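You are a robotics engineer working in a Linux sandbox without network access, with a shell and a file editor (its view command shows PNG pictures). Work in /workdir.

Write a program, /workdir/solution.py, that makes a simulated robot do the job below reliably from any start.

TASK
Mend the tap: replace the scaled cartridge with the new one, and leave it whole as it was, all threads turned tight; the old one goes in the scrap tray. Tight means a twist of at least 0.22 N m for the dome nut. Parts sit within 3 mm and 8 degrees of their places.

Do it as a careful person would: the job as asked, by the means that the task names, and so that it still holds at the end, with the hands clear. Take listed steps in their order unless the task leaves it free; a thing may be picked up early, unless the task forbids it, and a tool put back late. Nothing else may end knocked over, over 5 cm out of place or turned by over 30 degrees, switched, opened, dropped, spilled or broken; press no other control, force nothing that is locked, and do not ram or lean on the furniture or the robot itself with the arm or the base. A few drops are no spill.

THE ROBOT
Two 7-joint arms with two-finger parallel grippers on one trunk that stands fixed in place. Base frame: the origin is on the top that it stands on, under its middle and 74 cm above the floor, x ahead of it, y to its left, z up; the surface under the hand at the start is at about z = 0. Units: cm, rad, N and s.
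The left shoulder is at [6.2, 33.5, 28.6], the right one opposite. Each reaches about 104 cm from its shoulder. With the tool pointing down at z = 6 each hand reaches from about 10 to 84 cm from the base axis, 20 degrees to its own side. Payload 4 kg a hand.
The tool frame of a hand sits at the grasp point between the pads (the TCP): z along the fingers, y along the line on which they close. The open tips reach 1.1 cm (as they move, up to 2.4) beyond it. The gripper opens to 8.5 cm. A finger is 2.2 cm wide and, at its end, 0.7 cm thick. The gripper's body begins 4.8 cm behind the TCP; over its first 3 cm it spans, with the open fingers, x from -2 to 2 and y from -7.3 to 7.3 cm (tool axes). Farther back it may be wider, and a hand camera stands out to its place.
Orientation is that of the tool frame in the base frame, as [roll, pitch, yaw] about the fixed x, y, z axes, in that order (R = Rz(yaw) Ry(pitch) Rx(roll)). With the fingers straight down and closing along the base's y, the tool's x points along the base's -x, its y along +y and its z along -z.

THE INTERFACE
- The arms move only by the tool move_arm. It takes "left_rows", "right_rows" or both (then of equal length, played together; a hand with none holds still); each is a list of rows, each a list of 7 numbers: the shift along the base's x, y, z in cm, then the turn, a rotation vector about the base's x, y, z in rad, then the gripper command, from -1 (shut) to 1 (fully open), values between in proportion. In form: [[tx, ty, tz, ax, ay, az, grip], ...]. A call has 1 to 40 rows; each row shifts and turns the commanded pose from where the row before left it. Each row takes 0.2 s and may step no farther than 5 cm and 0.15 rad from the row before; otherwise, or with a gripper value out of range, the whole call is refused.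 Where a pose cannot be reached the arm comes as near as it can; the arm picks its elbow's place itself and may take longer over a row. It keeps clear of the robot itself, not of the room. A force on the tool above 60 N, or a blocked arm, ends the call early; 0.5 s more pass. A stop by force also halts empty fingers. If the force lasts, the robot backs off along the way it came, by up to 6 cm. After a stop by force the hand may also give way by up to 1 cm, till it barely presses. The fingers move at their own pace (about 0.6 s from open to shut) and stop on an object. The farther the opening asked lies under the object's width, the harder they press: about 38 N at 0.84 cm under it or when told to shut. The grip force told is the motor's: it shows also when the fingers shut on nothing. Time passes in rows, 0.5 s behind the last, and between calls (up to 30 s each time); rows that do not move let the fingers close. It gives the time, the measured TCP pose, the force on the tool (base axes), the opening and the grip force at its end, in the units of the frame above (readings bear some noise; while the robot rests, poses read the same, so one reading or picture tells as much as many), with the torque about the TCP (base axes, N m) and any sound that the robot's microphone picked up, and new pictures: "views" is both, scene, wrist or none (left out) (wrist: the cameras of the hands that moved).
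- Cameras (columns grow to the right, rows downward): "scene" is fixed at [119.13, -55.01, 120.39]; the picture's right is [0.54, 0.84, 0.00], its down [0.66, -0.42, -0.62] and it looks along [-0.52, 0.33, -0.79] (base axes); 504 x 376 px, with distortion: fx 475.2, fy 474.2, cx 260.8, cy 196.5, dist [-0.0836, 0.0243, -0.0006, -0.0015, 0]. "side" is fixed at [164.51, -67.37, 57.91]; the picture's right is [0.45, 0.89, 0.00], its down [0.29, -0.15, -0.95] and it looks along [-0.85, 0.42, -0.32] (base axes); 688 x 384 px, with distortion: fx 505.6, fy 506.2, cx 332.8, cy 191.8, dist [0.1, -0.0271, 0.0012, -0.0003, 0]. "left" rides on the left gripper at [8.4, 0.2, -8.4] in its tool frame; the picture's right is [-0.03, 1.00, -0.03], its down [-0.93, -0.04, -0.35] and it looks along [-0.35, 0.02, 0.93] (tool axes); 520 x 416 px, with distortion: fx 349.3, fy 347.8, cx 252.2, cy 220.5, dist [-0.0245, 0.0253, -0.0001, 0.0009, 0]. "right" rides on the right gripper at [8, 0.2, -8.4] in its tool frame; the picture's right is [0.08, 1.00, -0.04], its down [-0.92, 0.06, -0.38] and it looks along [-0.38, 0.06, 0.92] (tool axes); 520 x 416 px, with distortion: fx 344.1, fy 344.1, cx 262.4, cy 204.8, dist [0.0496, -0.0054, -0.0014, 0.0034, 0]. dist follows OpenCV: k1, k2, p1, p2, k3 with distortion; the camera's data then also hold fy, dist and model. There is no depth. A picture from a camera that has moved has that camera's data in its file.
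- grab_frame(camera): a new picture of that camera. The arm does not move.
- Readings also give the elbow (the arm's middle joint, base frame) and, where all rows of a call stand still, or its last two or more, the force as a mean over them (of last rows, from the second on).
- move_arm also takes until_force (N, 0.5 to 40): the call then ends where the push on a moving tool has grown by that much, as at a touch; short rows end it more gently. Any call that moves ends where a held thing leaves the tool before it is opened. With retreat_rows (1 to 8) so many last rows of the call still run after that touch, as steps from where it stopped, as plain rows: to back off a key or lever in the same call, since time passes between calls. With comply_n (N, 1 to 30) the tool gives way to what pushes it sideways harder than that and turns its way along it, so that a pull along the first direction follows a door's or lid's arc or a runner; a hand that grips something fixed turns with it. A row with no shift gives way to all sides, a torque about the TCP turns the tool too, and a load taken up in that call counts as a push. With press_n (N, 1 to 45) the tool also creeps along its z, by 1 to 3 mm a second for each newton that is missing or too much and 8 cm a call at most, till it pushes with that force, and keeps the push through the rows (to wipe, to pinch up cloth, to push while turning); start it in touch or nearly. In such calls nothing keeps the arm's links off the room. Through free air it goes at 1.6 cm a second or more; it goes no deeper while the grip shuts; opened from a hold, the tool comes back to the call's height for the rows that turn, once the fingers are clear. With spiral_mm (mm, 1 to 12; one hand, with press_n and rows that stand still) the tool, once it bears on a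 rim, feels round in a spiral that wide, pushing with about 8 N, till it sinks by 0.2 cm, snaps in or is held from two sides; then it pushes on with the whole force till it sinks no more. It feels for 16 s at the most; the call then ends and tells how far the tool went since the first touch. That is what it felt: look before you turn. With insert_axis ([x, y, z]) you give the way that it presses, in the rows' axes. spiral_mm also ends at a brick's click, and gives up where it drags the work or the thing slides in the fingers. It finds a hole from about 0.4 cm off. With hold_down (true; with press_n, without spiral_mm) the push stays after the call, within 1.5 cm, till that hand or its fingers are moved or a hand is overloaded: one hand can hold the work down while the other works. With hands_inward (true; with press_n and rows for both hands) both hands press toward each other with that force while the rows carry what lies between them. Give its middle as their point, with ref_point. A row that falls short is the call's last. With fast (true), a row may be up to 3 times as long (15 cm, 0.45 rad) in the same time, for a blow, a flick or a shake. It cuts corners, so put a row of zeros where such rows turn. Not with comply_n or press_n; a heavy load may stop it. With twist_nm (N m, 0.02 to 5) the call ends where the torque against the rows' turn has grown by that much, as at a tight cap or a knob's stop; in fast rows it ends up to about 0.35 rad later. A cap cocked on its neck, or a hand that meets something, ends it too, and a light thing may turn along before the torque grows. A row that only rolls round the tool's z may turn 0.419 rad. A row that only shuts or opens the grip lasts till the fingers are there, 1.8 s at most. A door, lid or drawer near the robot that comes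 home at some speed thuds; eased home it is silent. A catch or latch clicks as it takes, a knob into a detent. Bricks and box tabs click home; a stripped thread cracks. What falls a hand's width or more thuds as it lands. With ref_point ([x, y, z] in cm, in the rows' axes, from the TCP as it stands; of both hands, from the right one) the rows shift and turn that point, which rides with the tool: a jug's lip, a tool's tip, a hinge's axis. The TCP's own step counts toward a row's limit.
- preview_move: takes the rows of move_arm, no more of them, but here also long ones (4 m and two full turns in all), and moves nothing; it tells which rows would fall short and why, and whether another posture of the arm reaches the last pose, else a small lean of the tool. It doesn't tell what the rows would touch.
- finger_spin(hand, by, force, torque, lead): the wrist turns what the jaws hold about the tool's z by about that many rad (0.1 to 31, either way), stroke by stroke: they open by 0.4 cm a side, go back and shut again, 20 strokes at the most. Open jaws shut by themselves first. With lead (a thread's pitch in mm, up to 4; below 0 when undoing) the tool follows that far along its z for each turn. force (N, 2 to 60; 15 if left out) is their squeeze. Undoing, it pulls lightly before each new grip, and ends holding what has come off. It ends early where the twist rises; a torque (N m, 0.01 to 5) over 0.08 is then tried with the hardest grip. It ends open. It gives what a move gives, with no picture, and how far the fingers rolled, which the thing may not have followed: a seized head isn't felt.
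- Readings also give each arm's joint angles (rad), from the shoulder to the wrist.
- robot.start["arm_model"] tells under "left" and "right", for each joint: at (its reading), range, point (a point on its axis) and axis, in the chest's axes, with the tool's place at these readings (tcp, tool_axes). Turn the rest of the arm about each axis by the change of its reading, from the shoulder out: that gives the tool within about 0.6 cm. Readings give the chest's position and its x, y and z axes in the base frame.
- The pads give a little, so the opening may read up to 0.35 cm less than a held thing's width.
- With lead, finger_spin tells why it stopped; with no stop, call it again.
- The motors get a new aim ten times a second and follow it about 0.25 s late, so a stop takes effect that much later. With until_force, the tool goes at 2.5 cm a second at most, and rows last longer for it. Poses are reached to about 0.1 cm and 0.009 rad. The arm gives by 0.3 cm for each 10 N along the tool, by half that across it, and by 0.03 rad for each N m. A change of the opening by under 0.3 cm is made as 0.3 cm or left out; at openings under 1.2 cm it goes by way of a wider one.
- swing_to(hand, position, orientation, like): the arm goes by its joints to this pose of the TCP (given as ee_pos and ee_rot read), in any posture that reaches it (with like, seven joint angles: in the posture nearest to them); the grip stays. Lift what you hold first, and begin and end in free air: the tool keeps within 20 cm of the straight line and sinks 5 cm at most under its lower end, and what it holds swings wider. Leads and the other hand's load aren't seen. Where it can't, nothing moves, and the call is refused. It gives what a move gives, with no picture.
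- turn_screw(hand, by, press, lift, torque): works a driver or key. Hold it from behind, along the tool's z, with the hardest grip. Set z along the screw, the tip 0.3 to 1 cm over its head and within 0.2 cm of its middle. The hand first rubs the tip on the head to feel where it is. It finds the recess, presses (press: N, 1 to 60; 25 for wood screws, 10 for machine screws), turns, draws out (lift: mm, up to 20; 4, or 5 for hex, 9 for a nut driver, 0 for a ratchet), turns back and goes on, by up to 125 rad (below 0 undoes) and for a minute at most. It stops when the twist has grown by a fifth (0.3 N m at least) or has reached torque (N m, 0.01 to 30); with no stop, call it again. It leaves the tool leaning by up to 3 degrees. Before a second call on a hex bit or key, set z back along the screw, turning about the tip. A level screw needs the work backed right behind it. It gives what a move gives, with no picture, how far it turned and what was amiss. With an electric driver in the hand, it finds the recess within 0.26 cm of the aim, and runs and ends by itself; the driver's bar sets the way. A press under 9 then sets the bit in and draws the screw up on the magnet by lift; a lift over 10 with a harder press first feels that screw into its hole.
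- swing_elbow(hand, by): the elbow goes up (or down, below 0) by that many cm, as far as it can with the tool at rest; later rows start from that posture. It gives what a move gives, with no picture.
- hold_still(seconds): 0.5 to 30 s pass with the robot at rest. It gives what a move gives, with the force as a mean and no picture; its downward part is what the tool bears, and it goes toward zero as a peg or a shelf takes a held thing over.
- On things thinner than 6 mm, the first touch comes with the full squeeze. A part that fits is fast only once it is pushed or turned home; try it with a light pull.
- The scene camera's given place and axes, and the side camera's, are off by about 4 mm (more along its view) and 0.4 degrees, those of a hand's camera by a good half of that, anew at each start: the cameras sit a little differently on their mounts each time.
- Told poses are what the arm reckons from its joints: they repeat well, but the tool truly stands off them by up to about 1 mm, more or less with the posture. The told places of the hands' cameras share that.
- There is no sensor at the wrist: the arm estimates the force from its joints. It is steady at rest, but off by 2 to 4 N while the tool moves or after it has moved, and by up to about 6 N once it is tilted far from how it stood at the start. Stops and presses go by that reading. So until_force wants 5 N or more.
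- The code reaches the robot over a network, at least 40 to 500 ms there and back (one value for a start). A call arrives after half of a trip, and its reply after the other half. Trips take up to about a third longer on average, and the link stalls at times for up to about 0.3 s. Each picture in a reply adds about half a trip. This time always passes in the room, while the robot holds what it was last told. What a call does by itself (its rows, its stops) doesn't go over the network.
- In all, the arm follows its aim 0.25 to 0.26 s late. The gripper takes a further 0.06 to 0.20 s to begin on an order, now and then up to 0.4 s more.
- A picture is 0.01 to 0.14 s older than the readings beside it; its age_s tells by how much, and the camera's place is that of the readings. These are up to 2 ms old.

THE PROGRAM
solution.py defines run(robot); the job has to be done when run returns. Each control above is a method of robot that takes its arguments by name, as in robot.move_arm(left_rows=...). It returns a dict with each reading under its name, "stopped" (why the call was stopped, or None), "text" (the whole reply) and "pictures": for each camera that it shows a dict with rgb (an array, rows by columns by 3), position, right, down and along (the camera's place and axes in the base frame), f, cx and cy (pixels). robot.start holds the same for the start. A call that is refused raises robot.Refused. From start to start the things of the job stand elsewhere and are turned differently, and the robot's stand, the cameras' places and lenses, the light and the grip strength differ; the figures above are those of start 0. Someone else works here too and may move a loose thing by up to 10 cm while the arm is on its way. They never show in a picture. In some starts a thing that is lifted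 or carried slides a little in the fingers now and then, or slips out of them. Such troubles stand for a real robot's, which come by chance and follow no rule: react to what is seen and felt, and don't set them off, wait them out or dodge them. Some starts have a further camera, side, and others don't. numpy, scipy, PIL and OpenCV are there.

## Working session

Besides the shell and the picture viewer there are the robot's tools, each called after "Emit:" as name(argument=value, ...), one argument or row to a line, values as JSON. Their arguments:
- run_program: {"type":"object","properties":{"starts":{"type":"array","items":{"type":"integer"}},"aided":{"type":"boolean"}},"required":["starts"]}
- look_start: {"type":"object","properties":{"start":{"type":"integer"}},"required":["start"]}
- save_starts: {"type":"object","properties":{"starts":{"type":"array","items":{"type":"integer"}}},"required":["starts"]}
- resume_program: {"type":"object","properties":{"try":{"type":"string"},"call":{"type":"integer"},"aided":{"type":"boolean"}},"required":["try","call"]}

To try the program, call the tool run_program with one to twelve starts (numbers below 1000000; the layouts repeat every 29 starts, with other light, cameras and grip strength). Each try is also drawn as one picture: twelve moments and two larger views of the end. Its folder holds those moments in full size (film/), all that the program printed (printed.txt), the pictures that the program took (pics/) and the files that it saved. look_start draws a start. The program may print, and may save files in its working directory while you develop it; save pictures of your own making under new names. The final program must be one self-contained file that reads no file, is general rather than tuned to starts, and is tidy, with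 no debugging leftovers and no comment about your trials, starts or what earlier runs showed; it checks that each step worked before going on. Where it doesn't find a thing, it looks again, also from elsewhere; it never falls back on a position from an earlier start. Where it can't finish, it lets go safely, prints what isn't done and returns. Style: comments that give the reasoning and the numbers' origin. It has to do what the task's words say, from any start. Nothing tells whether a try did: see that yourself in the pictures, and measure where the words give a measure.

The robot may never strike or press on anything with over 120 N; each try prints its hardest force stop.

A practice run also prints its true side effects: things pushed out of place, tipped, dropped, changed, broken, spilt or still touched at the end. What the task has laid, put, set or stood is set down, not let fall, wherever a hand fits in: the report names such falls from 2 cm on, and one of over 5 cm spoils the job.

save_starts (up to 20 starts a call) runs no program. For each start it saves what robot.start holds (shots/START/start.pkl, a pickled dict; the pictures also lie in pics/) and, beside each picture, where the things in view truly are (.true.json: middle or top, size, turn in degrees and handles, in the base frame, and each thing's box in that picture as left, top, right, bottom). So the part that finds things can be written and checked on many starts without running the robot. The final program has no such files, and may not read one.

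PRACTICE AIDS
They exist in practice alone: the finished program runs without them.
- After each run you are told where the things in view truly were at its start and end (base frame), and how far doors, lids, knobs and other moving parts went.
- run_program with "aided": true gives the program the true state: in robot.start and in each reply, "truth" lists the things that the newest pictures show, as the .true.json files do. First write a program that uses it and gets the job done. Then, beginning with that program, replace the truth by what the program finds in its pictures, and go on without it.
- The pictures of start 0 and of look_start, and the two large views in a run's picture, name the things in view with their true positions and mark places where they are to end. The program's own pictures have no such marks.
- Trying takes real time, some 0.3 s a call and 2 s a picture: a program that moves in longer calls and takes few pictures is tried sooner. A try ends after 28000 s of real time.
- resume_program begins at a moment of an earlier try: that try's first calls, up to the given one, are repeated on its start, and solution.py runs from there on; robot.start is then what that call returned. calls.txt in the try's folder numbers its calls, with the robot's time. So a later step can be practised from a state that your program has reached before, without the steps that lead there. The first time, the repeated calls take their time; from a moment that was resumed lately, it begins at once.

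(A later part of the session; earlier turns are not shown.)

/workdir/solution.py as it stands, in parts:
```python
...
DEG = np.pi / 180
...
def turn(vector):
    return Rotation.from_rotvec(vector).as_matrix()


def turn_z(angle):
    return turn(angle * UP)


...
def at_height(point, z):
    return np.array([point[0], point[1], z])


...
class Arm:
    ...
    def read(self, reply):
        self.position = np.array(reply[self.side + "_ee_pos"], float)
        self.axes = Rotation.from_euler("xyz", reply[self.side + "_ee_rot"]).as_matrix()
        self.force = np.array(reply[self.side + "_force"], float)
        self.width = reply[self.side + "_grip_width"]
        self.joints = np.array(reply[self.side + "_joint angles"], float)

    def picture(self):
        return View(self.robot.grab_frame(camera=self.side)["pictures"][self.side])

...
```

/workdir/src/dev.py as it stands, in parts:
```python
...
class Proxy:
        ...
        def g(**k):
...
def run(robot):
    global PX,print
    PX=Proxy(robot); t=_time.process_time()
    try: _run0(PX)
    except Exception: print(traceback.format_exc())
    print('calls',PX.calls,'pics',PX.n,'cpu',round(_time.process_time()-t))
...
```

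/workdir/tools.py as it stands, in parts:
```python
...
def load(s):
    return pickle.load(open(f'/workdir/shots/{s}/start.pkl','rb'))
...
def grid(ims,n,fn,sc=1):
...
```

Emit:
run_program(
  starts=[0,1,2,3,4,5,6,7,8,9,10,11],
  aided=true,
)

```text
start 0: the program ran to its end; ended at 109 s after 40 calls; force stops 0; side effects: none; picture: runs/019_start0/film.png
truly, at the start (base frame, cm): mixer tap body middle [59.0, -16.0, 5.4], turned 19.0 degrees; new cartridge middle [39.5, -16.4, 3.2], turned -15.0 degrees; dome nut middle [57.3, -16.6, 11.0], turned -52.0 degrees; tap lever middle [59.9, -15.7, 14.0], turned 19.0 degrees; scrap tray top [81.8, -3.4, 0.4], turned 16.0 degrees; mixer tap leaflet middle [45.0, 24.6, 13.3], turned 5.0 degrees
truly, at the end (base frame, cm): mixer tap body middle [59.0, -16.0, 5.4], turned 19.0 degrees; new cartridge middle [39.5, -16.4, 3.2], turned -15.0 degrees; dome nut middle [57.3, -16.6, 11.0], turned -52.0 degrees; tap lever middle [59.9, -15.7, 14.0], turned 19.0 degrees; scrap tray top [81.8, -3.4, 0.4], turned 16.0 degrees; mixer tap leaflet middle [45.0, 24.6, 13.3], turned 5.0 degrees
car moved [0. 0. 0.]
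car moved [0. 0. 0.]
calls 40 pics 18 cpu 0

start 1: the program ran to its end; ended at 110 s after 42 calls; force stops 0; side effects: none; picture: runs/019_start1/film.png
truly, at the start (base frame, cm): mixer tap body middle [27.7, 2.6, 5.1], turned 71.0 degrees; new cartridge middle [13.0, -14.5, 2.7], turned 90.0 degrees; dome nut middle [27.1, 0.7, 11.1], turned -84.0 degrees; tap lever middle [28.0, 3.6, 14.4], turned 71.0 degrees; scaled cartridge middle [27.1, 0.9, 11.3], turned 71.0 degrees; scrap tray top [22.5, 36.4, -0.3], turned 52.0 degrees; scrap tray middle [22.5, 36.4, 0.3], turned 52.0 degrees
truly, at the end (base frame, cm): mixer tap body middle [27.7, 2.6, 5.1], turned 71.0 degrees; new cartridge middle [13.0, -14.5, 2.7], turned 90.0 degrees; dome nut middle [27.1, 0.7, 11.1], turned -84.0 degrees; tap lever middle [28.0, 3.6, 14.4], turned 71.0 degrees; scaled cartridge middle [27.1, 0.9, 11.3], turned 71.0 degrees; scrap tray top [22.5, 36.4, -0.3], turned 52.0 degrees; mixer tap leaflet middle [-19.7, 13.9, 12.5], turned 68.0 degrees
car moved [0. 0. 0.]
car moved [0. 0. 0.]
calls 42 pics 18 cpu 0

start 2: the program ran to its end; ended at 97 s after 42 calls; force stops 0; side effects: none; picture: runs/019_start2/film.png
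truly, at the start (base frame, cm): mixer tap body middle [29.3, 4.3, 4.8], turned 88.0 degrees; new cartridge middle [16.2, -15.2, 2.6], turned 72.0 degrees; dome nut middle [29.2, 2.4, 10.3], turned -140.0 degrees; tap lever middle [29.3, 5.2, 13.3], turned 88.0 degrees; scrap tray top [21.4, 34.8, -0.2], turned 69.0 degrees; scrap tray middle [21.4, 34.8, 0.6], turned 69.0 degrees
truly, at the end (base frame, cm): mixer tap body middle [29.3, 4.3, 4.8], turned 88.0 degrees; new cartridge middle [16.2, -15.2, 2.6], turned 72.0 degrees; dome nut middle [29.2, 2.4, 10.3], turned -140.0 degrees; tap lever middle [29.3, 5.2, 13.3], turned 88.0 degrees; scrap tray top [21.4, 34.8, -0.2], turned 69.0 degrees
car moved [0. 0. 0.]
car moved [0. 0. 0.]
calls 42 pics 18 cpu 0

start 3: the program ran to its end; ended at 67 s after 20 calls; force stops 0; side effects: none; picture: runs/019_start3/film.png
truly, at the start (base frame, cm): mixer tap body middle [47.6, 24.6, 4.9], turned -177.0 degrees; new cartridge middle [72.2, 21.9, 2.6], turned 148.0 degrees; dome nut middle [49.5, 24.7, 10.6], turned -58.0 degrees; tap lever middle [46.6, 24.6, 13.7], turned -177.0 degrees; scrap tray top [23.8, 20.6, -0.2], turned 175.0 degrees; mixer tap leaflet middle [53.4, -14.1, 12.6], turned -175.0 degrees; scrap tray middle [23.8, 20.6, 0.5], turned 175.0 degrees
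truly, at the end (base frame, cm): mixer tap body middle [47.6, 24.6, 4.9], turned -177.0 degrees; new cartridge middle [72.2, 21.9, 2.6], turned 148.0 degrees; dome nut middle [49.5, 24.7, 10.6], turned -58.0 degrees; tap lever middle [46.6, 24.6, 13.7], turned -177.0 degrees; scrap tray top [23.8, 20.6, -0.2], turned 175.0 degrees; baby muslin middle [19.3, -71.3, 13.4], its own corners [[31.9, -56.3, 13.4], [4.2, -58.7, 13.5], [7.2, -85.9, 13.4], [33.9, -83.9, 13.5]], 100% lying open; ironing board middle [16.3, -71.6, -30.8], turned -175.0 degrees; scrap tray middle [23.8, 20.6, 0.5], turned 175.0 degrees
Traceback (most recent call last):
  File "solution.py", line 297, in run
    try: _run0(PX)
         ~~~~~^^^^
  File "solution.py", line 241, in run
    W.travel(at_height(axis,36),W.least_lean(at_height(axis,36))); W.picture()
                                                                   ~~~~~~~~~^^
  File "solution.py", line 109, in picture
    return View(self.robot.grab_frame(camera=self.side)["pictures"][self.side])
                ~~~~~~~~~~~~~~~~~~~~~^^^^^^^^^^^^^^^^^^
  File "solution.py", line 285, in g
    print(s.calls,'PIC',tag,s.tr(rep),file=s.log,flush=True)
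                            ~~~~^^^^^
  File "solution.py", line 263, in tr
    v=(t.get('centre') or t.get('top'),t['yaw'],t.get('tilt')); n=t['name']+str('top' in t)
                                       ~^^^^^^^
KeyError: 'yaw'

calls 20 pics 8 cpu 0

start 4: the program ran to its end; ended at 69 s after 20 calls; force stops 0; side effects: none; picture: runs/019_start4/film.png
truly, at the start (base frame, cm): mixer tap body middle [56.3, 14.3, 5.2], turned 169.0 degrees; new cartridge middle [76.4, -1.7, 3.0], turned -175.0 degrees; dome nut middle [58.1, 14.0, 10.8], turned -123.0 degrees; tap lever middle [55.3, 14.5, 13.9], turned 169.0 degrees; scaled cartridge middle [58.0, 14.0, 11.0], turned 169.0 degrees; scrap tray top [28.6, 7.4, 0.2], turned 133.0 degrees; mixer tap leaflet middle [42.9, -30.9, 13.0], turned 174.0 degrees; scrap tray middle [28.6, 7.4, 1.0], turned 133.0 degrees
truly, at the end (base frame, cm): mixer tap body middle [56.3, 14.3, 5.2], turned 169.0 degrees; new cartridge middle [76.4, -1.7, 3.0], turned -175.0 degrees; dome nut middle [58.1, 14.0, 10.8], turned -123.0 degrees; tap lever middle [55.3, 14.5, 13.9], turned 169.0 degrees; scaled cartridge middle [58.0, 14.0, 11.0], turned 169.0 degrees; scrap tray top [28.6, 7.4, 0.2], turned 133.0 degrees; baby muslin middle [-5.3, -73.5, 13.8], its own corners [[11.7, -63.7, 13.8], [-15.2, -56.5, 13.9], [-21.6, -83.2, 13.8], [4.3, -90.3, 13.9]], 100% lying open; ironing board middle [-8.1, -72.8, -30.4], turned 165.0 degrees
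Traceback (most recent call last):
  File "solution.py", line 297, in run
    try: _run0(PX)
         ~~~~~^^^^
  File "solution.py", line 241, in run
    W.travel(at_height(axis,36),W.least_lean(at_height(axis,36))); W.picture()
                                                                   ~~~~~~~~~^^
  File "solution.py", line 109, in picture
    return View(self.robot.grab_frame(camera=self.side)["pictures"][self.side])
                ~~~~~~~~~~~~~~~~~~~~~^^^^^^^^^^^^^^^^^^
  File "solution.py", line 285, in g
    print(s.calls,'PIC',tag,s.tr(rep),file=s.log,flush=True)
                            ~~~~^^^^^
  File "solution.py", line 263, in tr
    v=(t.get('centre') or t.get('top'),t['yaw'],t.get('tilt')); n=t['name']+str('top' in t)
                                       ~^^^^^^^
KeyError: 'yaw'

calls 20 pics 8 cpu 0

start 5: the program ran to its end; ended at 52 s after 20 calls; force stops 0; side effects: none; picture: runs/019_start5/film.png
truly, at the start (base frame, cm): mixer tap body middle [62.1, 18.2, 5.3], turned 166.0 degrees; new cartridge middle [76.7, 1.2, 3.1], turned 177.0 degrees; dome nut middle [63.9, 17.8, 10.7], turned 166.0 degrees; tap lever middle [61.2, 18.5, 13.8], turned 166.0 degrees; scrap tray top [30.0, 13.5, 0.4], turned 169.0 degrees; scrap tray middle [30.0, 13.5, 1.0], turned 169.0 degrees; mixer tap leaflet middle [52.3, -30.8, 13.2], turned -179.0 degrees
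truly, at the end (base frame, cm): mixer tap body middle [62.1, 18.2, 5.3], turned 166.0 degrees; new cartridge middle [76.7, 1.2, 3.1], turned 177.0 degrees; dome nut middle [63.9, 17.8, 10.7], turned 166.0 degrees; tap lever middle [61.2, 18.5, 13.8], turned 166.0 degrees; scrap tray top [30.0, 13.5, 0.4], turned 169.0 degrees; baby muslin middle [-0.4, -74.3, 14.0], its own corners [[16.0, -63.6, 13.9], [-11.2, -57.8, 14.1], [-16.2, -84.7, 13.9], [10.0, -90.5, 14.1]], 100% lying open; ironing board middle [-3.3, -73.7, -30.2], turned 168.0 degrees
Traceback (most recent call last):
  File "solution.py", line 297, in run
    try: _run0(PX)
         ~~~~~^^^^
  File "solution.py", line 241, in run
    W.travel(at_height(axis,36),W.least_lean(at_height(axis,36))); W.picture()
                                                                   ~~~~~~~~~^^
  File "solution.py", line 109, in picture
    return View(self.robot.grab_frame(camera=self.side)["pictures"][self.side])
                ~~~~~~~~~~~~~~~~~~~~~^^^^^^^^^^^^^^^^^^
  File "solution.py", line 285, in g
    print(s.calls,'PIC',tag,s.tr(rep),file=s.log,flush=True)
                            ~~~~^^^^^
  File "solution.py", line 263, in tr
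    v=(t.get('centre') or t.get('top'),t['yaw'],t.get('tilt')); n=t['name']+str('top' in t)
                                       ~^^^^^^^
KeyError: 'yaw'

calls 20 pics 8 cpu 0

start 6: the program ran to its end; ended at 67 s after 20 calls; force stops 0; side effects: none; picture: runs/019_start6/film.png
truly, at the start (base frame, cm): mixer tap body middle [52.2, 30.0, 5.4], turned 174.0 degrees; new cartridge middle [70.5, 13.7, 3.2], turned -171.0 degrees; dome nut middle [54.1, 29.8, 11.0], turned 116.0 degrees; tap lever middle [51.3, 30.1, 14.1], turned 174.0 degrees; scrap tray top [22.1, 18.1, 0.4], turned 158.0 degrees; mixer tap leaflet middle [51.4, -19.6, 13.3], turned -179.0 degrees; scrap tray middle [22.1, 18.1, 1.1], turned 158.0 degrees
truly, at the end (base frame, cm): mixer tap body middle [52.2, 30.0, 5.4], turned 174.0 degrees; new cartridge middle [70.5, 13.7, 3.2], turned -171.0 degrees; dome nut middle [54.1, 29.8, 11.0], turned 116.0 degrees; tap lever middle [51.3, 30.1, 14.1], turned 174.0 degrees; scrap tray top [22.1, 18.1, 0.4], turned 158.0 degrees; baby muslin middle [11.4, -73.3, 14.0], its own corners [[25.3, -59.5, 14.0], [-2.6, -59.3, 14.1], [-2.0, -86.7, 14.0], [24.8, -87.1, 14.1]], 100% lying open; ironing board middle [8.4, -73.3, -30.1], turned 180.0 degrees
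Traceback (most recent call last):
  File "solution.py", line 297, in run
    try: _run0(PX)
         ~~~~~^^^^
  File "solution.py", line 241, in run
    W.travel(at_height(axis,36),W.least_lean(at_height(axis,36))); W.picture()
                                                                   ~~~~~~~~~^^
  File "solution.py", line 109, in picture
    return View(self.robot.grab_frame(camera=self.side)["pictures"][self.side])
                ~~~~~~~~~~~~~~~~~~~~~^^^^^^^^^^^^^^^^^^
  File "solution.py", line 285, in g
    print(s.calls,'PIC',tag,s.tr(rep),file=s.log,flush=True)
                            ~~~~^^^^^
  File "solution.py", line 263, in tr
    v=(t.get('centre') or t.get('top'),t['yaw'],t.get('tilt')); n=t['name']+str('top' in t)
                                       ~^^^^^^^
KeyError: 'yaw'

calls 20 pics 8 cpu 0

start 7: the program ran to its end; ended at 63 s after 20 calls; force stops 0; side effects: none; picture: runs/019_start7/film.png
truly, at the start (base frame, cm): mixer tap body middle [38.9, 38.8, 4.9], turned -151.0 degrees; new cartridge middle [65.6, 34.0, 2.6], turned -142.0 degrees; dome nut middle [40.6, 39.7, 10.8], turned 175.0 degrees; tap lever middle [38.0, 38.3, 13.9], turned -151.0 degrees; scrap tray top [17.1, 20.6, -0.3], turned -169.0 degrees; mixer tap leaflet middle [48.7, -7.5, 12.6], turned -149.0 degrees; scrap tray middle [17.1, 20.6, 0.4], turned -169.0 degrees
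truly, at the end (base frame, cm): mixer tap body middle [38.9, 38.8, 4.9], turned -151.0 degrees; new cartridge middle [65.6, 34.0, 2.6], turned -142.0 degrees; dome nut middle [40.6, 39.7, 10.8], turned 175.0 degrees; tap lever middle [38.0, 38.3, 13.9], turned -151.0 degrees; scrap tray top [17.1, 20.6, -0.3], turned -169.0 degrees; baby muslin middle [29.5, -67.8, 13.3], its own corners [[39.5, -50.9, 13.3], [12.5, -57.7, 13.4], [19.8, -84.1, 13.3], [45.9, -77.8, 13.4]], 100% lying open; ironing board middle [26.6, -68.5, -30.8], turned -166.0 degrees
Traceback (most recent call last):
  File "solution.py", line 297, in run
    try: _run0(PX)
         ~~~~~^^^^
  File "solution.py", line 241, in run
    W.travel(at_height(axis,36),W.least_lean(at_height(axis,36))); W.picture()
                                                                   ~~~~~~~~~^^
  File "solution.py", line 109, in picture
    return View(self.robot.grab_frame(camera=self.side)["pictures"][self.side])
                ~~~~~~~~~~~~~~~~~~~~~^^^^^^^^^^^^^^^^^^
  File "solution.py", line 285, in g
    print(s.calls,'PIC',tag,s.tr(rep),file=s.log,flush=True)
                            ~~~~^^^^^
  File "solution.py", line 263, in tr
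    v=(t.get('centre') or t.get('top'),t['yaw'],t.get('tilt')); n=t['name']+str('top' in t)
                                       ~^^^^^^^
KeyError: 'yaw'

calls 20 pics 8 cpu 0

start 8: the program ran to its end; ended at 68 s after 20 calls; force stops 0; side effects: none; picture: runs/019_start8/film.png
truly, at the start (base frame, cm): mixer tap body middle [52.1, 26.9, 5.4], turned 177.0 degrees; new cartridge middle [69.7, 18.0, 3.1], turned 142.0 degrees; dome nut middle [54.0, 26.8, 11.1], turned 177.0 degrees; tap lever middle [51.1, 26.9, 14.5], turned 177.0 degrees; scrap tray top [23.7, 10.0, 0.1], turned 147.0 degrees; scrap tray middle [23.7, 10.0, 0.8], turned 147.0 degrees; mixer tap leaflet middle [58.3, -19.1, 13.0], turned 170.0 degrees
truly, at the end (base frame, cm): mixer tap body middle [52.1, 26.9, 5.4], turned 177.0 degrees; new cartridge middle [69.7, 18.0, 3.1], turned 142.0 degrees; dome nut middle [54.0, 26.8, 11.1], turned 177.0 degrees; tap lever middle [51.1, 26.9, 14.5], turned 177.0 degrees; scrap tray top [23.7, 10.0, 0.1], turned 147.0 degrees; baby muslin middle [11.2, -73.1, 13.7], its own corners [[25.0, -59.2, 13.7], [-2.8, -59.3, 13.9], [-2.1, -86.7, 13.7], [24.8, -86.8, 13.9]], 100% lying open; ironing board middle [8.2, -73.1, -30.4], turned -180.0 degrees
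Traceback (most recent call last):
  File "solution.py", line 297, in run
    try: _run0(PX)
         ~~~~~^^^^
  File "solution.py", line 241, in run
    W.travel(at_height(axis,36),W.least_lean(at_height(axis,36))); W.picture()
                                                                   ~~~~~~~~~^^
  File "solution.py", line 109, in picture
    return View(self.robot.grab_frame(camera=self.side)["pictures"][self.side])
                ~~~~~~~~~~~~~~~~~~~~~^^^^^^^^^^^^^^^^^^
  File "solution.py", line 285, in g
    print(s.calls,'PIC',tag,s.tr(rep),file=s.log,flush=True)
                            ~~~~^^^^^
  File "solution.py", line 263, in tr
    v=(t.get('centre') or t.get('top'),t['yaw'],t.get('tilt')); n=t['name']+str('top' in t)
                                       ~^^^^^^^
KeyError: 'yaw'

calls 20 pics 8 cpu 0

start 9: the program ran to its end; ended at 63 s after 20 calls; force stops 0; side effects: none; picture: runs/019_start9/film.png
truly, at the start (base frame, cm): mixer tap body middle [51.2, 21.8, 5.5], turned 167.0 degrees; new cartridge middle [71.3, 15.1, 3.2], turned 176.0 degrees; dome nut middle [53.1, 21.4, 11.1], turned 167.0 degrees; tap lever middle [50.3, 22.1, 14.3], turned 167.0 degrees; scaled cartridge middle [53.0, 21.5, 11.4], turned 167.0 degrees; scrap tray top [24.2, 12.3, 0.4], turned -153.0 degrees; mixer tap leaflet middle [44.2, -19.3, 13.2], turned 180.0 degrees; scrap tray middle [24.2, 12.3, 1.1], turned -153.0 degrees
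truly, at the end (base frame, cm): mixer tap body middle [51.2, 21.8, 5.5], turned 167.0 degrees; new cartridge middle [71.3, 15.1, 3.2], turned 176.0 degrees; dome nut middle [53.1, 21.4, 11.1], turned 167.0 degrees; tap lever middle [50.3, 22.1, 14.3], turned 167.0 degrees; scaled cartridge middle [53.0, 21.5, 11.4], turned 167.0 degrees; scrap tray top [24.2, 12.3, 0.4], turned -153.0 degrees; baby muslin middle [8.8, -71.2, 13.9], its own corners [[23.3, -58.0, 13.9], [-4.5, -56.6, 14.0], [-5.2, -84.0, 13.9], [21.6, -85.6, 14.0]], 100% lying open; ironing board middle [5.8, -71.1, -30.2], turned 177.0 degrees
Traceback (most recent call last):
  File "solution.py", line 297, in run
    try: _run0(PX)
         ~~~~~^^^^
  File "solution.py", line 241, in run
    W.travel(at_height(axis,36),W.least_lean(at_height(axis,36))); W.picture()
                                                                   ~~~~~~~~~^^
  File "solution.py", line 109, in picture
    return View(self.robot.grab_frame(camera=self.side)["pictures"][self.side])
                ~~~~~~~~~~~~~~~~~~~~~^^^^^^^^^^^^^^^^^^
  File "solution.py", line 285, in g
    print(s.calls,'PIC',tag,s.tr(rep),file=s.log,flush=True)
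                            ~~~~^^^^^
  File "solution.py", line 263, in tr
    v=(t.get('centre') or t.get('top'),t['yaw'],t.get('tilt')); n=t['name']+str('top' in t)
                                       ~^^^^^^^
KeyError: 'yaw'

calls 20 pics 8 cpu 0

start 10: the program ran to its end; ended at 101 s after 42 calls; force stops 0; side effects: none; picture: runs/019_start10/film.png
truly, at the start (base frame, cm): mixer tap body middle [30.6, -4.1, 4.4], turned 60.0 degrees; new cartridge middle [18.3, -24.0, 2.2], turned 100.0 degrees; dome nut middle [29.6, -5.8, 9.9], turned 60.0 degrees; tap lever middle [31.1, -3.3, 13.0], turned 60.0 degrees; scrap tray top [18.8, 25.0, -0.6], turned 100.0 degrees; scrap tray middle [18.8, 25.0, 0.2], turned 100.0 degrees
truly, at the end (base frame, cm): mixer tap body middle [30.6, -4.1, 4.4], turned 60.0 degrees; new cartridge middle [18.3, -24.0, 2.2], turned 100.0 degrees; dome nut middle [29.6, -5.8, 9.9], turned 60.0 degrees; tap lever middle [31.1, -3.3, 13.0], turned 60.0 degrees; scrap tray top [18.8, 25.0, -0.6], turned 100.0 degrees
car moved [0. 0. 0.]
car moved [0. 0. 0.]
calls 42 pics 18 cpu 0

start 11: the program ran to its end; ended at 68 s after 20 calls; force stops 0; side effects: none; picture: runs/019_start11/film.png
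truly, at the start (base frame, cm): mixer tap body middle [48.3, 21.9, 5.2], turned -173.0 degrees; new cartridge middle [71.6, 17.3, 3.0], turned 146.0 degrees; dome nut middle [50.2, 22.1, 10.9], turned 143.0 degrees; tap lever middle [47.3, 21.8, 14.0], turned -173.0 degrees; scrap tray top [23.2, 10.9, 0.1], turned 180.0 degrees; mixer tap leaflet middle [49.7, -17.1, 13.0], turned -170.0 degrees
truly, at the end (base frame, cm): mixer tap body middle [48.3, 21.9, 5.2], turned -173.0 degrees; new cartridge middle [71.6, 17.3, 3.0], turned 146.0 degrees; dome nut middle [50.2, 22.1, 10.9], turned 143.0 degrees; tap lever middle [47.3, 21.8, 14.0], turned -173.0 degrees; scrap tray top [23.2, 10.9, 0.1], turned 180.0 degrees; baby muslin middle [13.5, -72.0, 13.7], its own corners [[27.0, -57.7, 13.7], [-0.8, -58.4, 13.8], [0.6, -85.8, 13.7], [27.4, -85.4, 13.8]], 100% lying open; ironing board middle [10.6, -72.1, -30.4], turned -178.0 degrees
Traceback (most recent call last):
  File "solution.py", line 297, in run
    try: _run0(PX)
         ~~~~~^^^^
  File "solution.py", line 241, in run
    W.travel(at_height(axis,36),W.least_lean(at_height(axis,36))); W.picture()
                                                                   ~~~~~~~~~^^
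  File "solution.py", line 109, in picture
    return View(self.robot.grab_frame(camera=self.side)["pictures"][self.side])
                ~~~~~~~~~~~~~~~~~~~~~^^^^^^^^^^^^^^^^^^
  File "solution.py", line 285, in g
    print(s.calls,'PIC',tag,s.tr(rep),file=s.log,flush=True)
                            ~~~~^^^^^
  File "solution.py", line 263, in tr
    v=(t.get('centre') or t.get('top'),t['yaw'],t.get('tilt')); n=t['name']+str('top' in t)
                                       ~^^^^^^^
KeyError: 'yaw'

calls 20 pics 8 cpu 0
```

```bash
cd /workdir && sed -i "s/            v=(t.get('centre') or t.get('top'),t\['yaw'\]/            if not any(w in t['name'] for w in('tap body','lever','nut','cartr','tray')): continue\n            v=(t.get('centre') or t.get('top'),t.get('yaw')/; s/except Exception: print(traceback.format_exc())/except Exception: print(traceback.format_exc(),file=PX.log,flush=True); print('CRASH',traceback.format_exc()[-200:])/" src/dev.py
cat >> tools.py <<'EOF'
def pics(run,pat=''):
    "run: e.g. '019_start0'; list of dict(P,cam,truth,pos,rot,width,tag)"
    out=[]
    for f in sorted(glob.glob(f'/workdir/runs/{run}/[0-9]*{pat}*.pkl')):
        d=pickle.load(open(f,'rb')); d['P']['rgb']=cv2.imdecode(d['P']['rgb'],1); d['tag']=os.path.basename(f)[:-4]
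        d['T']={t['name']:t for t in d['truth'] or []}; out.append(d)
    return out
def rstart(run): return pickle.load(open(f'/workdir/runs/{run}/start.pkl','rb'))
EOF
python -c "
from tools import *
grid([d['P']['rgb'] for d in pics('019_start1')],6,'v/r2.png',.62)
grid([d['P']['rgb'] for s in (3,5,7) for d in pics('019_start%d'%s)[:6]],6,'v/r3.png',.62)
"; grep -v PIC runs/019_start1/log.txt | cut -c1-150
```

```text
1 1.7 move l [38.3, 25.54, 41.98] roll -179.9 F [0.5, -0.7, -0.1] T -0.05 w 8.51    
2 2.7 move r [36.4, -9.5, 41.98] roll -180.0 F [0.0, 0.3, -0.1] T -0.14 w 8.51    
3 8.4 swing l [42.01, 21.98, 41.95] roll -137.5 F [-0.5, 0.3, 1.8] T -0.15 w 8.51 [0.3, 0.1, -0.0, 1.3, 0.0, 1.7, 2.1]   
5 16.0 swing l [42.06, 21.98, 41.99] roll -16.9 F [-0.6, -0.3, 0.3] T -0.2 w 8.51 [0.3, 0.2, -0.0, 1.3, 0.0, 1.7, 0.0]   
7 23.5 swing l [42.02, 21.99, 41.97] roll 103.1 F [0.4, -1.3, 0.9] T -0.12 w 8.51 [0.3, 0.1, 0.0, 1.3, -0.0, 1.7, -2.1]   
9 26.1 swing r [42.05, -22.08, 41.95] roll 137.2 F [0.8, -0.6, 1.0] T -0.09 w 8.51 [0.3, 0.2, -0.0, 1.3, -0.0, 1.7, 2.1]   
11 33.6 swing r [42.01, -21.99, 41.97] roll 17.2 F [-0.9, -1.0, 0.4] T -0.14 w 8.51 [0.3, 0.2, -0.0, 1.3, -0.0, 1.7, 0.0]   
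13 41.2 swing r [42.0, -22.01, 41.96] roll -103.2 F [-0.5, 0.3, 0.7] T -0.11 w 8.51 [0.3, 0.1, 0.0, 1.3, -0.0, 1.7, -2.1]   
16 45.2 travel/swing l [40.4, 40.08, 41.98] roll 91.9 F [-0.1, -1.2, 0.8] T -0.23 w 8.51 [-0.1, 0.1, 0.1, 1.4, -0.0, 1.7, -1.4]   
17 48.2 travel/swing l [30.85, 54.06, 42.02] roll 80.3 F [1.1, -1.9, 0.8] T -0.09 w 8.51 [-0.4, 0.0, 0.3, 1.5, -0.0, 1.6, -0.7]   
18 51.2 travel/swing l [16.85, 60.96, 40.0] roll 69.0 F [0.6, 0.2, 0.9] T -0.06 w 8.51 [-1.1, -0.0, 0.1, 1.6, 0.0, 1.6, -0.0]   
19 55.3 travel/swing r [36.71, -9.43, 41.98] roll -22.7 F [-0.5, -0.7, 0.6] T 0.07 w 8.51 [0.6, 0.2, -0.1, 1.3, 0.0, 1.7, -1.1]   
20 59.3 travel/swing r [27.13, 0.74, 35.99] roll 57.8 F [0.6, -0.2, 1.2] T -0.11 w 8.51 [1.0, 0.2, -0.1, 1.5, 0.0, 1.5, -0.0]   
22 66.8 swing r [27.12, 0.7, 23.3] roll -62.5 F [-0.8, 0.1, 0.9] T -0.06 w 8.51 [1.0, 0.3, -0.0, 1.8, 0.0, 1.1, -2.1]   
24 69.5 swing r [34.85, 0.4, 21.78] roll -64.3 F [-1.1, -1.4, 0.9] T -0.32 w 8.51 [0.7, 0.6, -0.0, 1.4, -0.2, 1.4, -1.7]   
26 73.3 swing r [23.47, 7.6, 21.8] roll -62.4 F [1.0, 0.2, -0.8] T -0.12 w 8.51 [1.3, 0.6, 0.0, 1.4, 0.2, 1.4, -2.5]   
28 81.5 swing r [22.05, 3.9, 23.26] roll 57.7 F [0.0, -0.6, 0.6] T -0.09 w 8.51 [1.1, 0.3, -0.1, 1.8, 0.0, 1.1, -0.2]   
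30 83.9 swing r [32.15, -2.47, 23.27] roll 57.7 F [-0.7, 0.1, -0.3] T -0.01 w 8.51 [0.9, 0.3, 0.0, 1.8, -0.0, 1.1, 0.2]   
32 87.1 swing r [22.95, -5.89, 21.83] roll 57.8 F [-0.2, -0.8, 1.1] T 0.05 w 8.51 [0.9, -0.1, -0.1, 2.3, -0.0, 0.5, 0.0]   
34 94.6 swing r [27.15, 0.69, 23.26] roll 178.2 F [0.3, -0.7, 0.1] T -0.06 w 8.51 [1.0, 0.3, -0.0, 1.8, 0.0, 1.1, 2.1]   
36 97.8 swing r [22.94, -5.89, 21.81] roll 176.5 F [-1.1, 0.2, 0.1] T 0.04 w 8.51 [0.9, -0.1, -0.1, 2.3, -0.0, 0.5, 2.1]   
38 102.4 travel/swing r [18.51, -7.73, 21.77] roll 123.8 F [0.8, -0.2, 0.7] T -0.07 w 8.51 [0.9, 0.0, -0.2, 2.2, 0.0, 0.9, 1.0]   
39 106.4 travel/swing r [14.62, -10.19, 19.68] roll 69.5 F [-0.9, 0.6, 0.2] T -0.11 w 8.51 [1.1, 0.2, -0.1, 2.1, 0.0, 1.1, -0.0]   
41 109.0 travel/swing r [14.66, -10.16, 19.68] roll 90.7 F [-0.6, -0.7, 1.0] T -0.1 w 8.51 [1.1, 0.2, -0.1, 2.1, 0.0, 1.1, 0.3]   
```

View /workdir/v/r2.png

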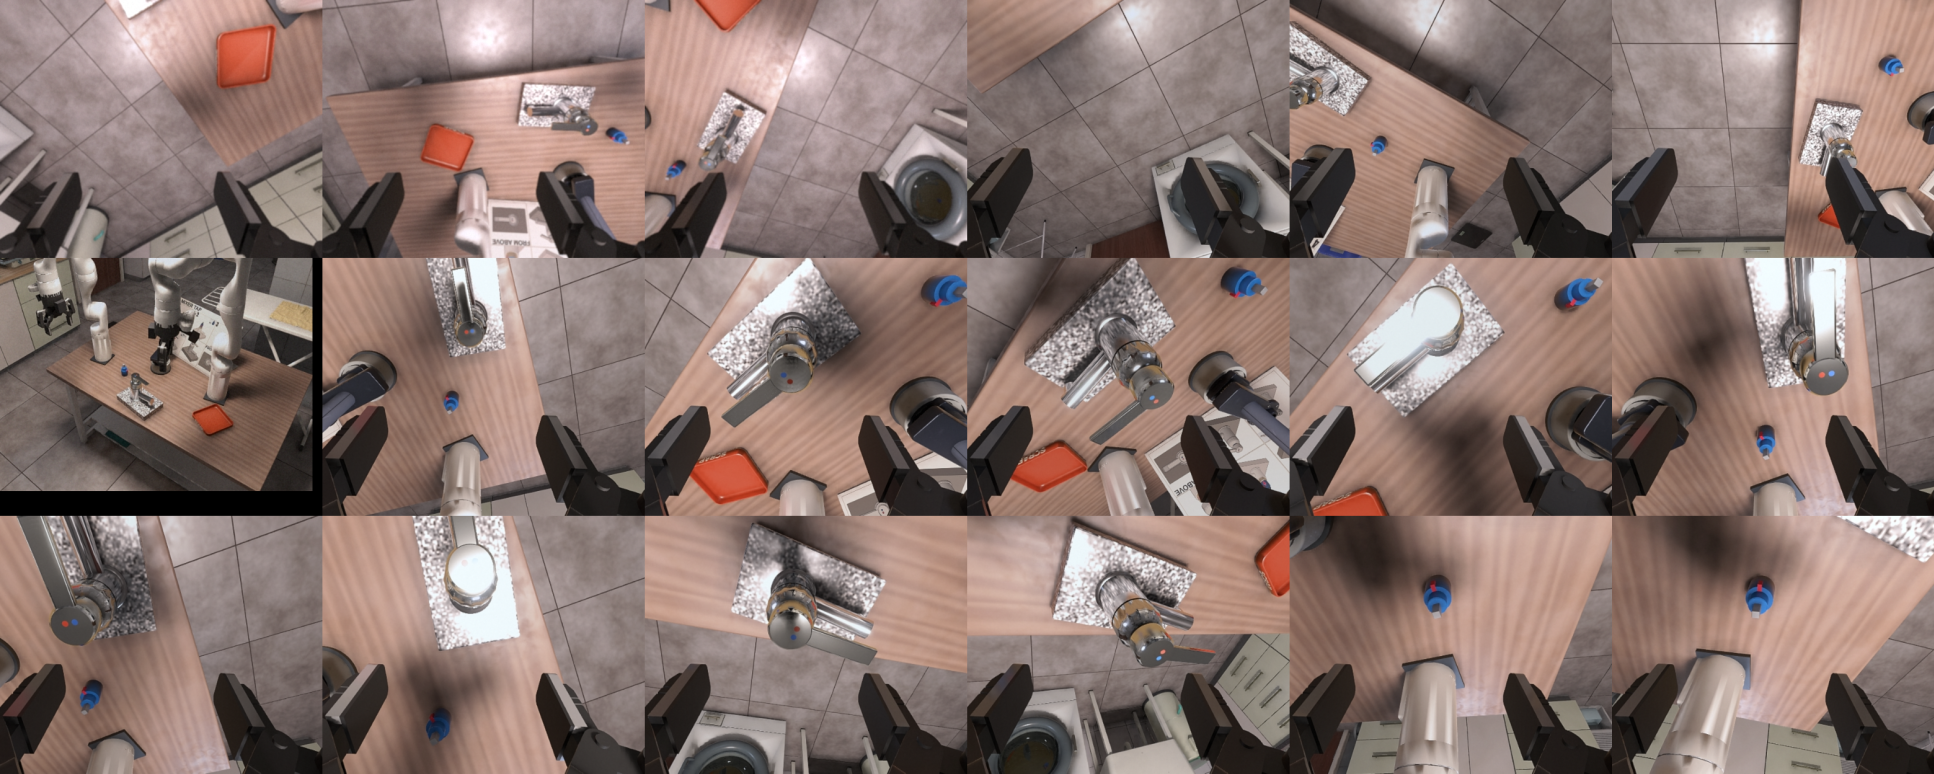

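View /workdir/v/r3.png

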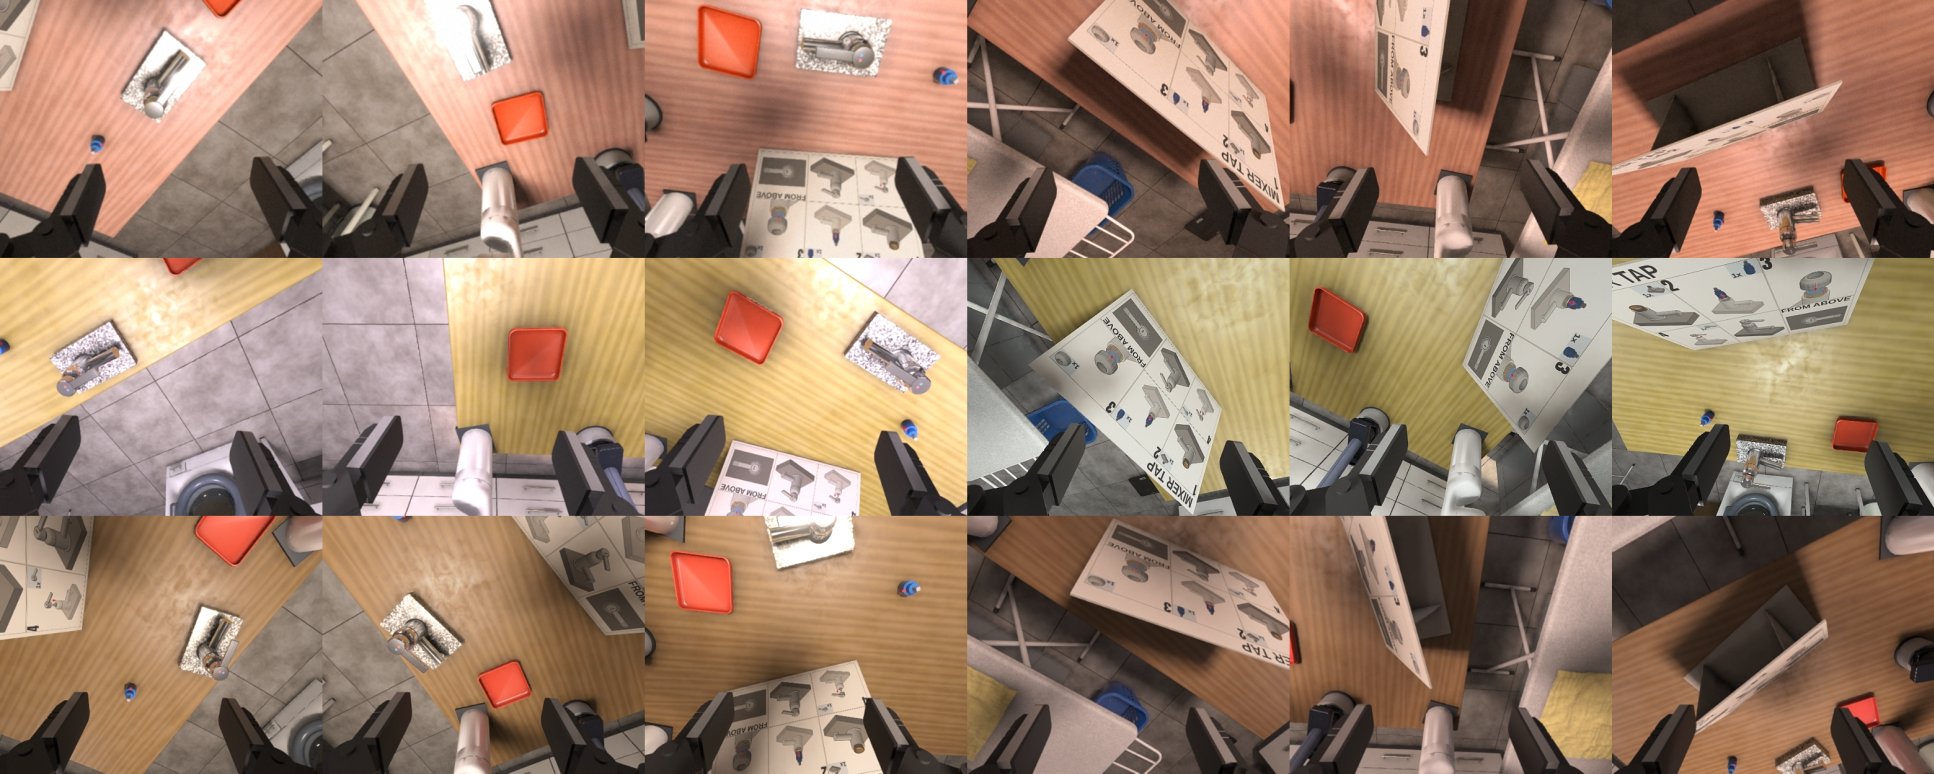

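```bash
cd /workdir
cat > src/b_view.py <<'EOF'

# ---------------------------------------------------------------- pictures

class View:
    """A picture with its camera: `axes` holds right, down and along as columns."""

    def __init__(self, picture):
        self.rgb = cv2.GaussianBlur(np.asarray(picture["rgb"], np.float32), (0, 0), 0.6)
        self.position = np.array(picture["position"], float)
        self.axes = np.array([picture["right"], picture["down"], picture["along"]], float).T
        self.focal = np.array([picture["f"], picture.get("fy", picture["f"])], float)
        self.centre = np.array([picture["cx"], picture["cy"]], float)
        self.dist = np.array(picture.get("dist", np.zeros(5)), float)
        self.clear = np.ones(self.rgb.shape[:2], np.float32)  # 0 where the fingers are in the way
        # Colours are judged by ratios, which shadows and exposure leave alone.
        red, green, blue = np.moveaxis(np.log(self.rgb + 12), 2, 0)
        self.redness, self.blueness = red - green, blue - red

    def project(self, points, mount=None):
        """Pixels of points. `mount` shifts and turns the camera, in its own axes."""
        local = (points - self.position) @ self.axes
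        if mount is not None:
            local = (local - mount[:3]) @ turn(mount[3:])
        depth = np.maximum(local[..., 2], 1e-3)
        x, y = local[..., 0] / depth, local[..., 1] / depth
        k1, k2, p1, p2, k3 = self.dist
        r2 = np.minimum(x * x + y * y, 2.0)  # the lens model folds back far outside the picture
        gain = 1 + r2 * (k1 + r2 * (k2 + r2 * k3)) + 2 * np.clip(p1 * y + p2 * x, -0.1, 0.1)
        return np.stack([x * gain + p2 * r2, y * gain + p1 * r2], axis=-1) * self.focal + self.centre

    def unproject(self, pixels, z):
        """Where the rays through pixels meet the level z."""
        flat = (np.reshape(pixels, (-1, 1, 2)) - self.centre) / self.focal
        flat = cv2.undistortPoints(flat, np.eye(3), self.dist)[:, 0]
        rays = np.c_[flat, np.ones(len(flat))] @ self.axes.T
        return self.position + rays * ((z - self.position[2]) / np.minimum(rays[:, 2:], -1e-3))

    def remount(self, mount):
        self.position, self.axes = self.position + self.axes @ mount[:3], self.axes @ turn(mount[3:])

    def hide(self, points):
        pixels = np.clip(self.project(points), -5000, 5000).astype(np.int32)
        cv2.fillConvexPoly(self.clear, cv2.convexHull(pixels), 0)


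def sample(image, pixels):
    """Values of an image at a 2-d array of pixels; 0 outside."""
    return cv2.remap(image.astype(np.float32), pixels.astype(np.float32), None, cv2.INTER_LINEAR)

EOF
cat > src/d_find.py <<'EOF'

# ---------------------------------------------------------------- finding things roughly

CELL = 0.25


def table_grid(z):
    """Points over all that the arms reach."""
    x, y = np.meshgrid(np.arange(-10, 105, CELL), np.arange(-75, 75, CELL))
    return np.dstack([x, y, np.full_like(x, z)])


def blobs(view, mask, z):
    """For each patch of a mask, as if it lay at the level z: middle, sides, and if it is cut off."""
    mask = (mask & (view.clear > 0)).astype(np.uint8)
    rim = cv2.erode(view.clear, np.ones((5, 5)), borderValue=0) == 0
    for contour in cv2.findContours(mask, cv2.RETR_EXTERNAL, cv2.CHAIN_APPROX_NONE)[0]:
        if len(contour) >= 12:
            outline = view.unproject(contour, z)[:, :2].astype(np.float32)
            middle, sides, _ = cv2.minAreaRect(outline)
            yield at_height(middle, z), sorted(sides), rim[contour[:, 0, 1], contour[:, 0, 0]].any()


def see_cartridge(view, table):
    """Blue patches of the cartridge's size: its body is 3.3 wide and looks up to 9 long."""
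    return [middle for middle, (narrow, wide), _ in blobs(view, view.blueness > 0.45, table + 2.3)
            if 1.8 < narrow < 5.5 and 2.8 < wide < 11]


def see_tray(view, table):
    """Whole red squares of the tray's size. The wood is reddish too, so several limits are tried."""
    for limit in (0.85, 0.7, 0.55, 0.4):
        found = [middle for middle, (narrow, wide), cut in blobs(view, view.redness > limit, table + 1.8)
                 if not cut and narrow > 10 and wide < 18]
        if found:
            return found
    return []


def agreed(sightings):
    """Places in reach, those first that most views agree on. What is not on the table scatters."""
    left = np.array([point for point in sightings if np.linalg.norm(point) < 105]).reshape(-1, 3)
    places = []
    while len(left):
        near = cdist(left, left) < 2.5
        best = near[near.sum(axis=1).argmax()]
        places.append((left[best].mean(axis=0), best.sum()))
        left = left[~best]
    return places


def speckle(view):
    """1 where the picture is grey and grainy in every direction, as granite is and wood is not."""
    light = np.log(view.rgb.mean(axis=2) + 25)
    grain = np.sqrt(np.maximum(cv2.cornerMinEigenVal(light, 5), 0))
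    return np.clip(cv2.medianBlur(grain, 5) / 0.02 - 0.6, 0, 1)


def find_slab(views):
    """The middle and the long direction of the granite slab, and how well it stands out."""
    grid = table_grid(3.0)[::2, ::2]
    total = count = 0
    for view in views:
        pixels = view.project(grid)
        # Glare says nothing either way.
        seen = view.clear * (cv2.blur(view.rgb.min(axis=2), (5, 5)) < 235)
        total, count = total + sample(speckle(view) * seen, pixels), count + sample(seen, pixels)
    grainy = total / (count + 0.7)
    offsets = np.dstack(np.meshgrid(*[np.arange(-28, 29) * 2 * CELL] * 2))
    best = (-1.0, None, None)
    for yaw in np.arange(0, 180, 3) * DEG:
        beyond = (np.abs(offsets @ turn_z(yaw)[:2, :2]) - [9.4, 6.0]).max(axis=2)
        inside, border = (beyond < 0) & (beyond > -3), (beyond > 0) & (beyond < 2.5)
        match = cv2.filter2D(grainy, -1, inside / inside.sum() - border / border.sum())
        if match.max() > best[0]:
            best = (match.max(), grid.reshape(-1, 3)[match.argmax()], yaw)
    return best + (grainy,)

EOF
cat > t2.py <<'EOF'
import sys,time
for f in 'a_head b_view c_arm d_find'.split(): exec(open(f'src/{f}.py').read())
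from tools import *
ims=[]
for s in range(12):
    run='019_start%d'%s; D=pics(run)[:7]; st=rstart(run); T={}
    for d in D: T.update(d['T'])
    V=[View(d['P']) for d in D]+[View(p) for p in st['pictures'].values()]
    t=time.time(); sc,c,yaw,g=find_slab(V); tb=T['mixer tap body']
    car=agreed([p for v in V for p in see_cartridge(v,0)]); tr=agreed([p for v in V for p in see_tray(v,0)])
    f=lambda L,t:[((p-(t.get('centre') or t['top']))[:2].round(1).tolist(),int(n)) for p,n in L[:2]]
    print(s,round(sc,2),(c-tb['centre'])[:2].round(1),round((yaw/DEG-tb['yaw']+90)%180-90),f(car,T['new cartridge']),f(tr,T['scrap tray']),round(time.time()-t,1))
    ims.append((g*255).astype(np.uint8))
grid(ims,6,'v/r2.png')
EOF
python t2.py
```

```text
0 0.53 [-0.5  0. ] -1 [([-1.0, 0.2], 5), ([-15.2, 74.3], 2)] [([-0.1, 0.0], 4)] 0.8
1 0.45 [ 0.3 -0.1] 4 [([0.3, 0.1], 6)] [([0.8, 0.4], 5)] 0.5
2 0.58 [ 0.2 -0.3] 2 [([-0.2, -0.2], 5), ([37.7, 58.6], 1)] [([0.4, -0.2], 3), ([-2.7, -2.2], 1)] 0.6
3 0.54 [-0.1 -0.1] -3 [([0.4, -0.3], 5)] [([0.2, 0.1], 5)] 0.6
4 0.51 [-0.3  0.2] -1 [([0.5, 0.2], 6)] [([0.3, 0.3], 7)] 0.6
5 0.53 [-0.6  0.3] -1 [([0.6, -0.1], 5)] [([-0.2, -0.1], 7)] 0.5
6 0.48 [-0.2 -0.5] 0 [([0.8, 0.1], 5), ([-4.7, -86.0], 1)] [([0.4, -0.3], 4)] 0.5
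7 0.5 [ 0.1 -0.3] 1 [([0.4, 0.1], 8), ([2.7, -75.5], 1)] [([0.7, -0.5], 4)] 0.5
8 0.46 [-0.1  0.1] 0 [([0.9, -0.5], 7), ([-3.9, -89.2], 1)] [([0.6, 0.2], 6)] 0.5
9 0.5 [0.3 0.2] 1 [([0.6, -0.1], 7), ([-8.1, -86.8], 1)] [([0.6, 0.1], 6)] 0.5
10 0.62 [0.4 0.1] 0 [([0.5, -0.2], 4), ([57.3, 66.2], 1)] [([0.5, 0.2], 4)] 0.5
11 0.56 [-0.3  0.1] -1 [([0.6, 0.3], 8), ([-3.5, -85.8], 1)] [([0.2, -0.1], 6), ([2.9, 2.6], 1)] 0.5
```

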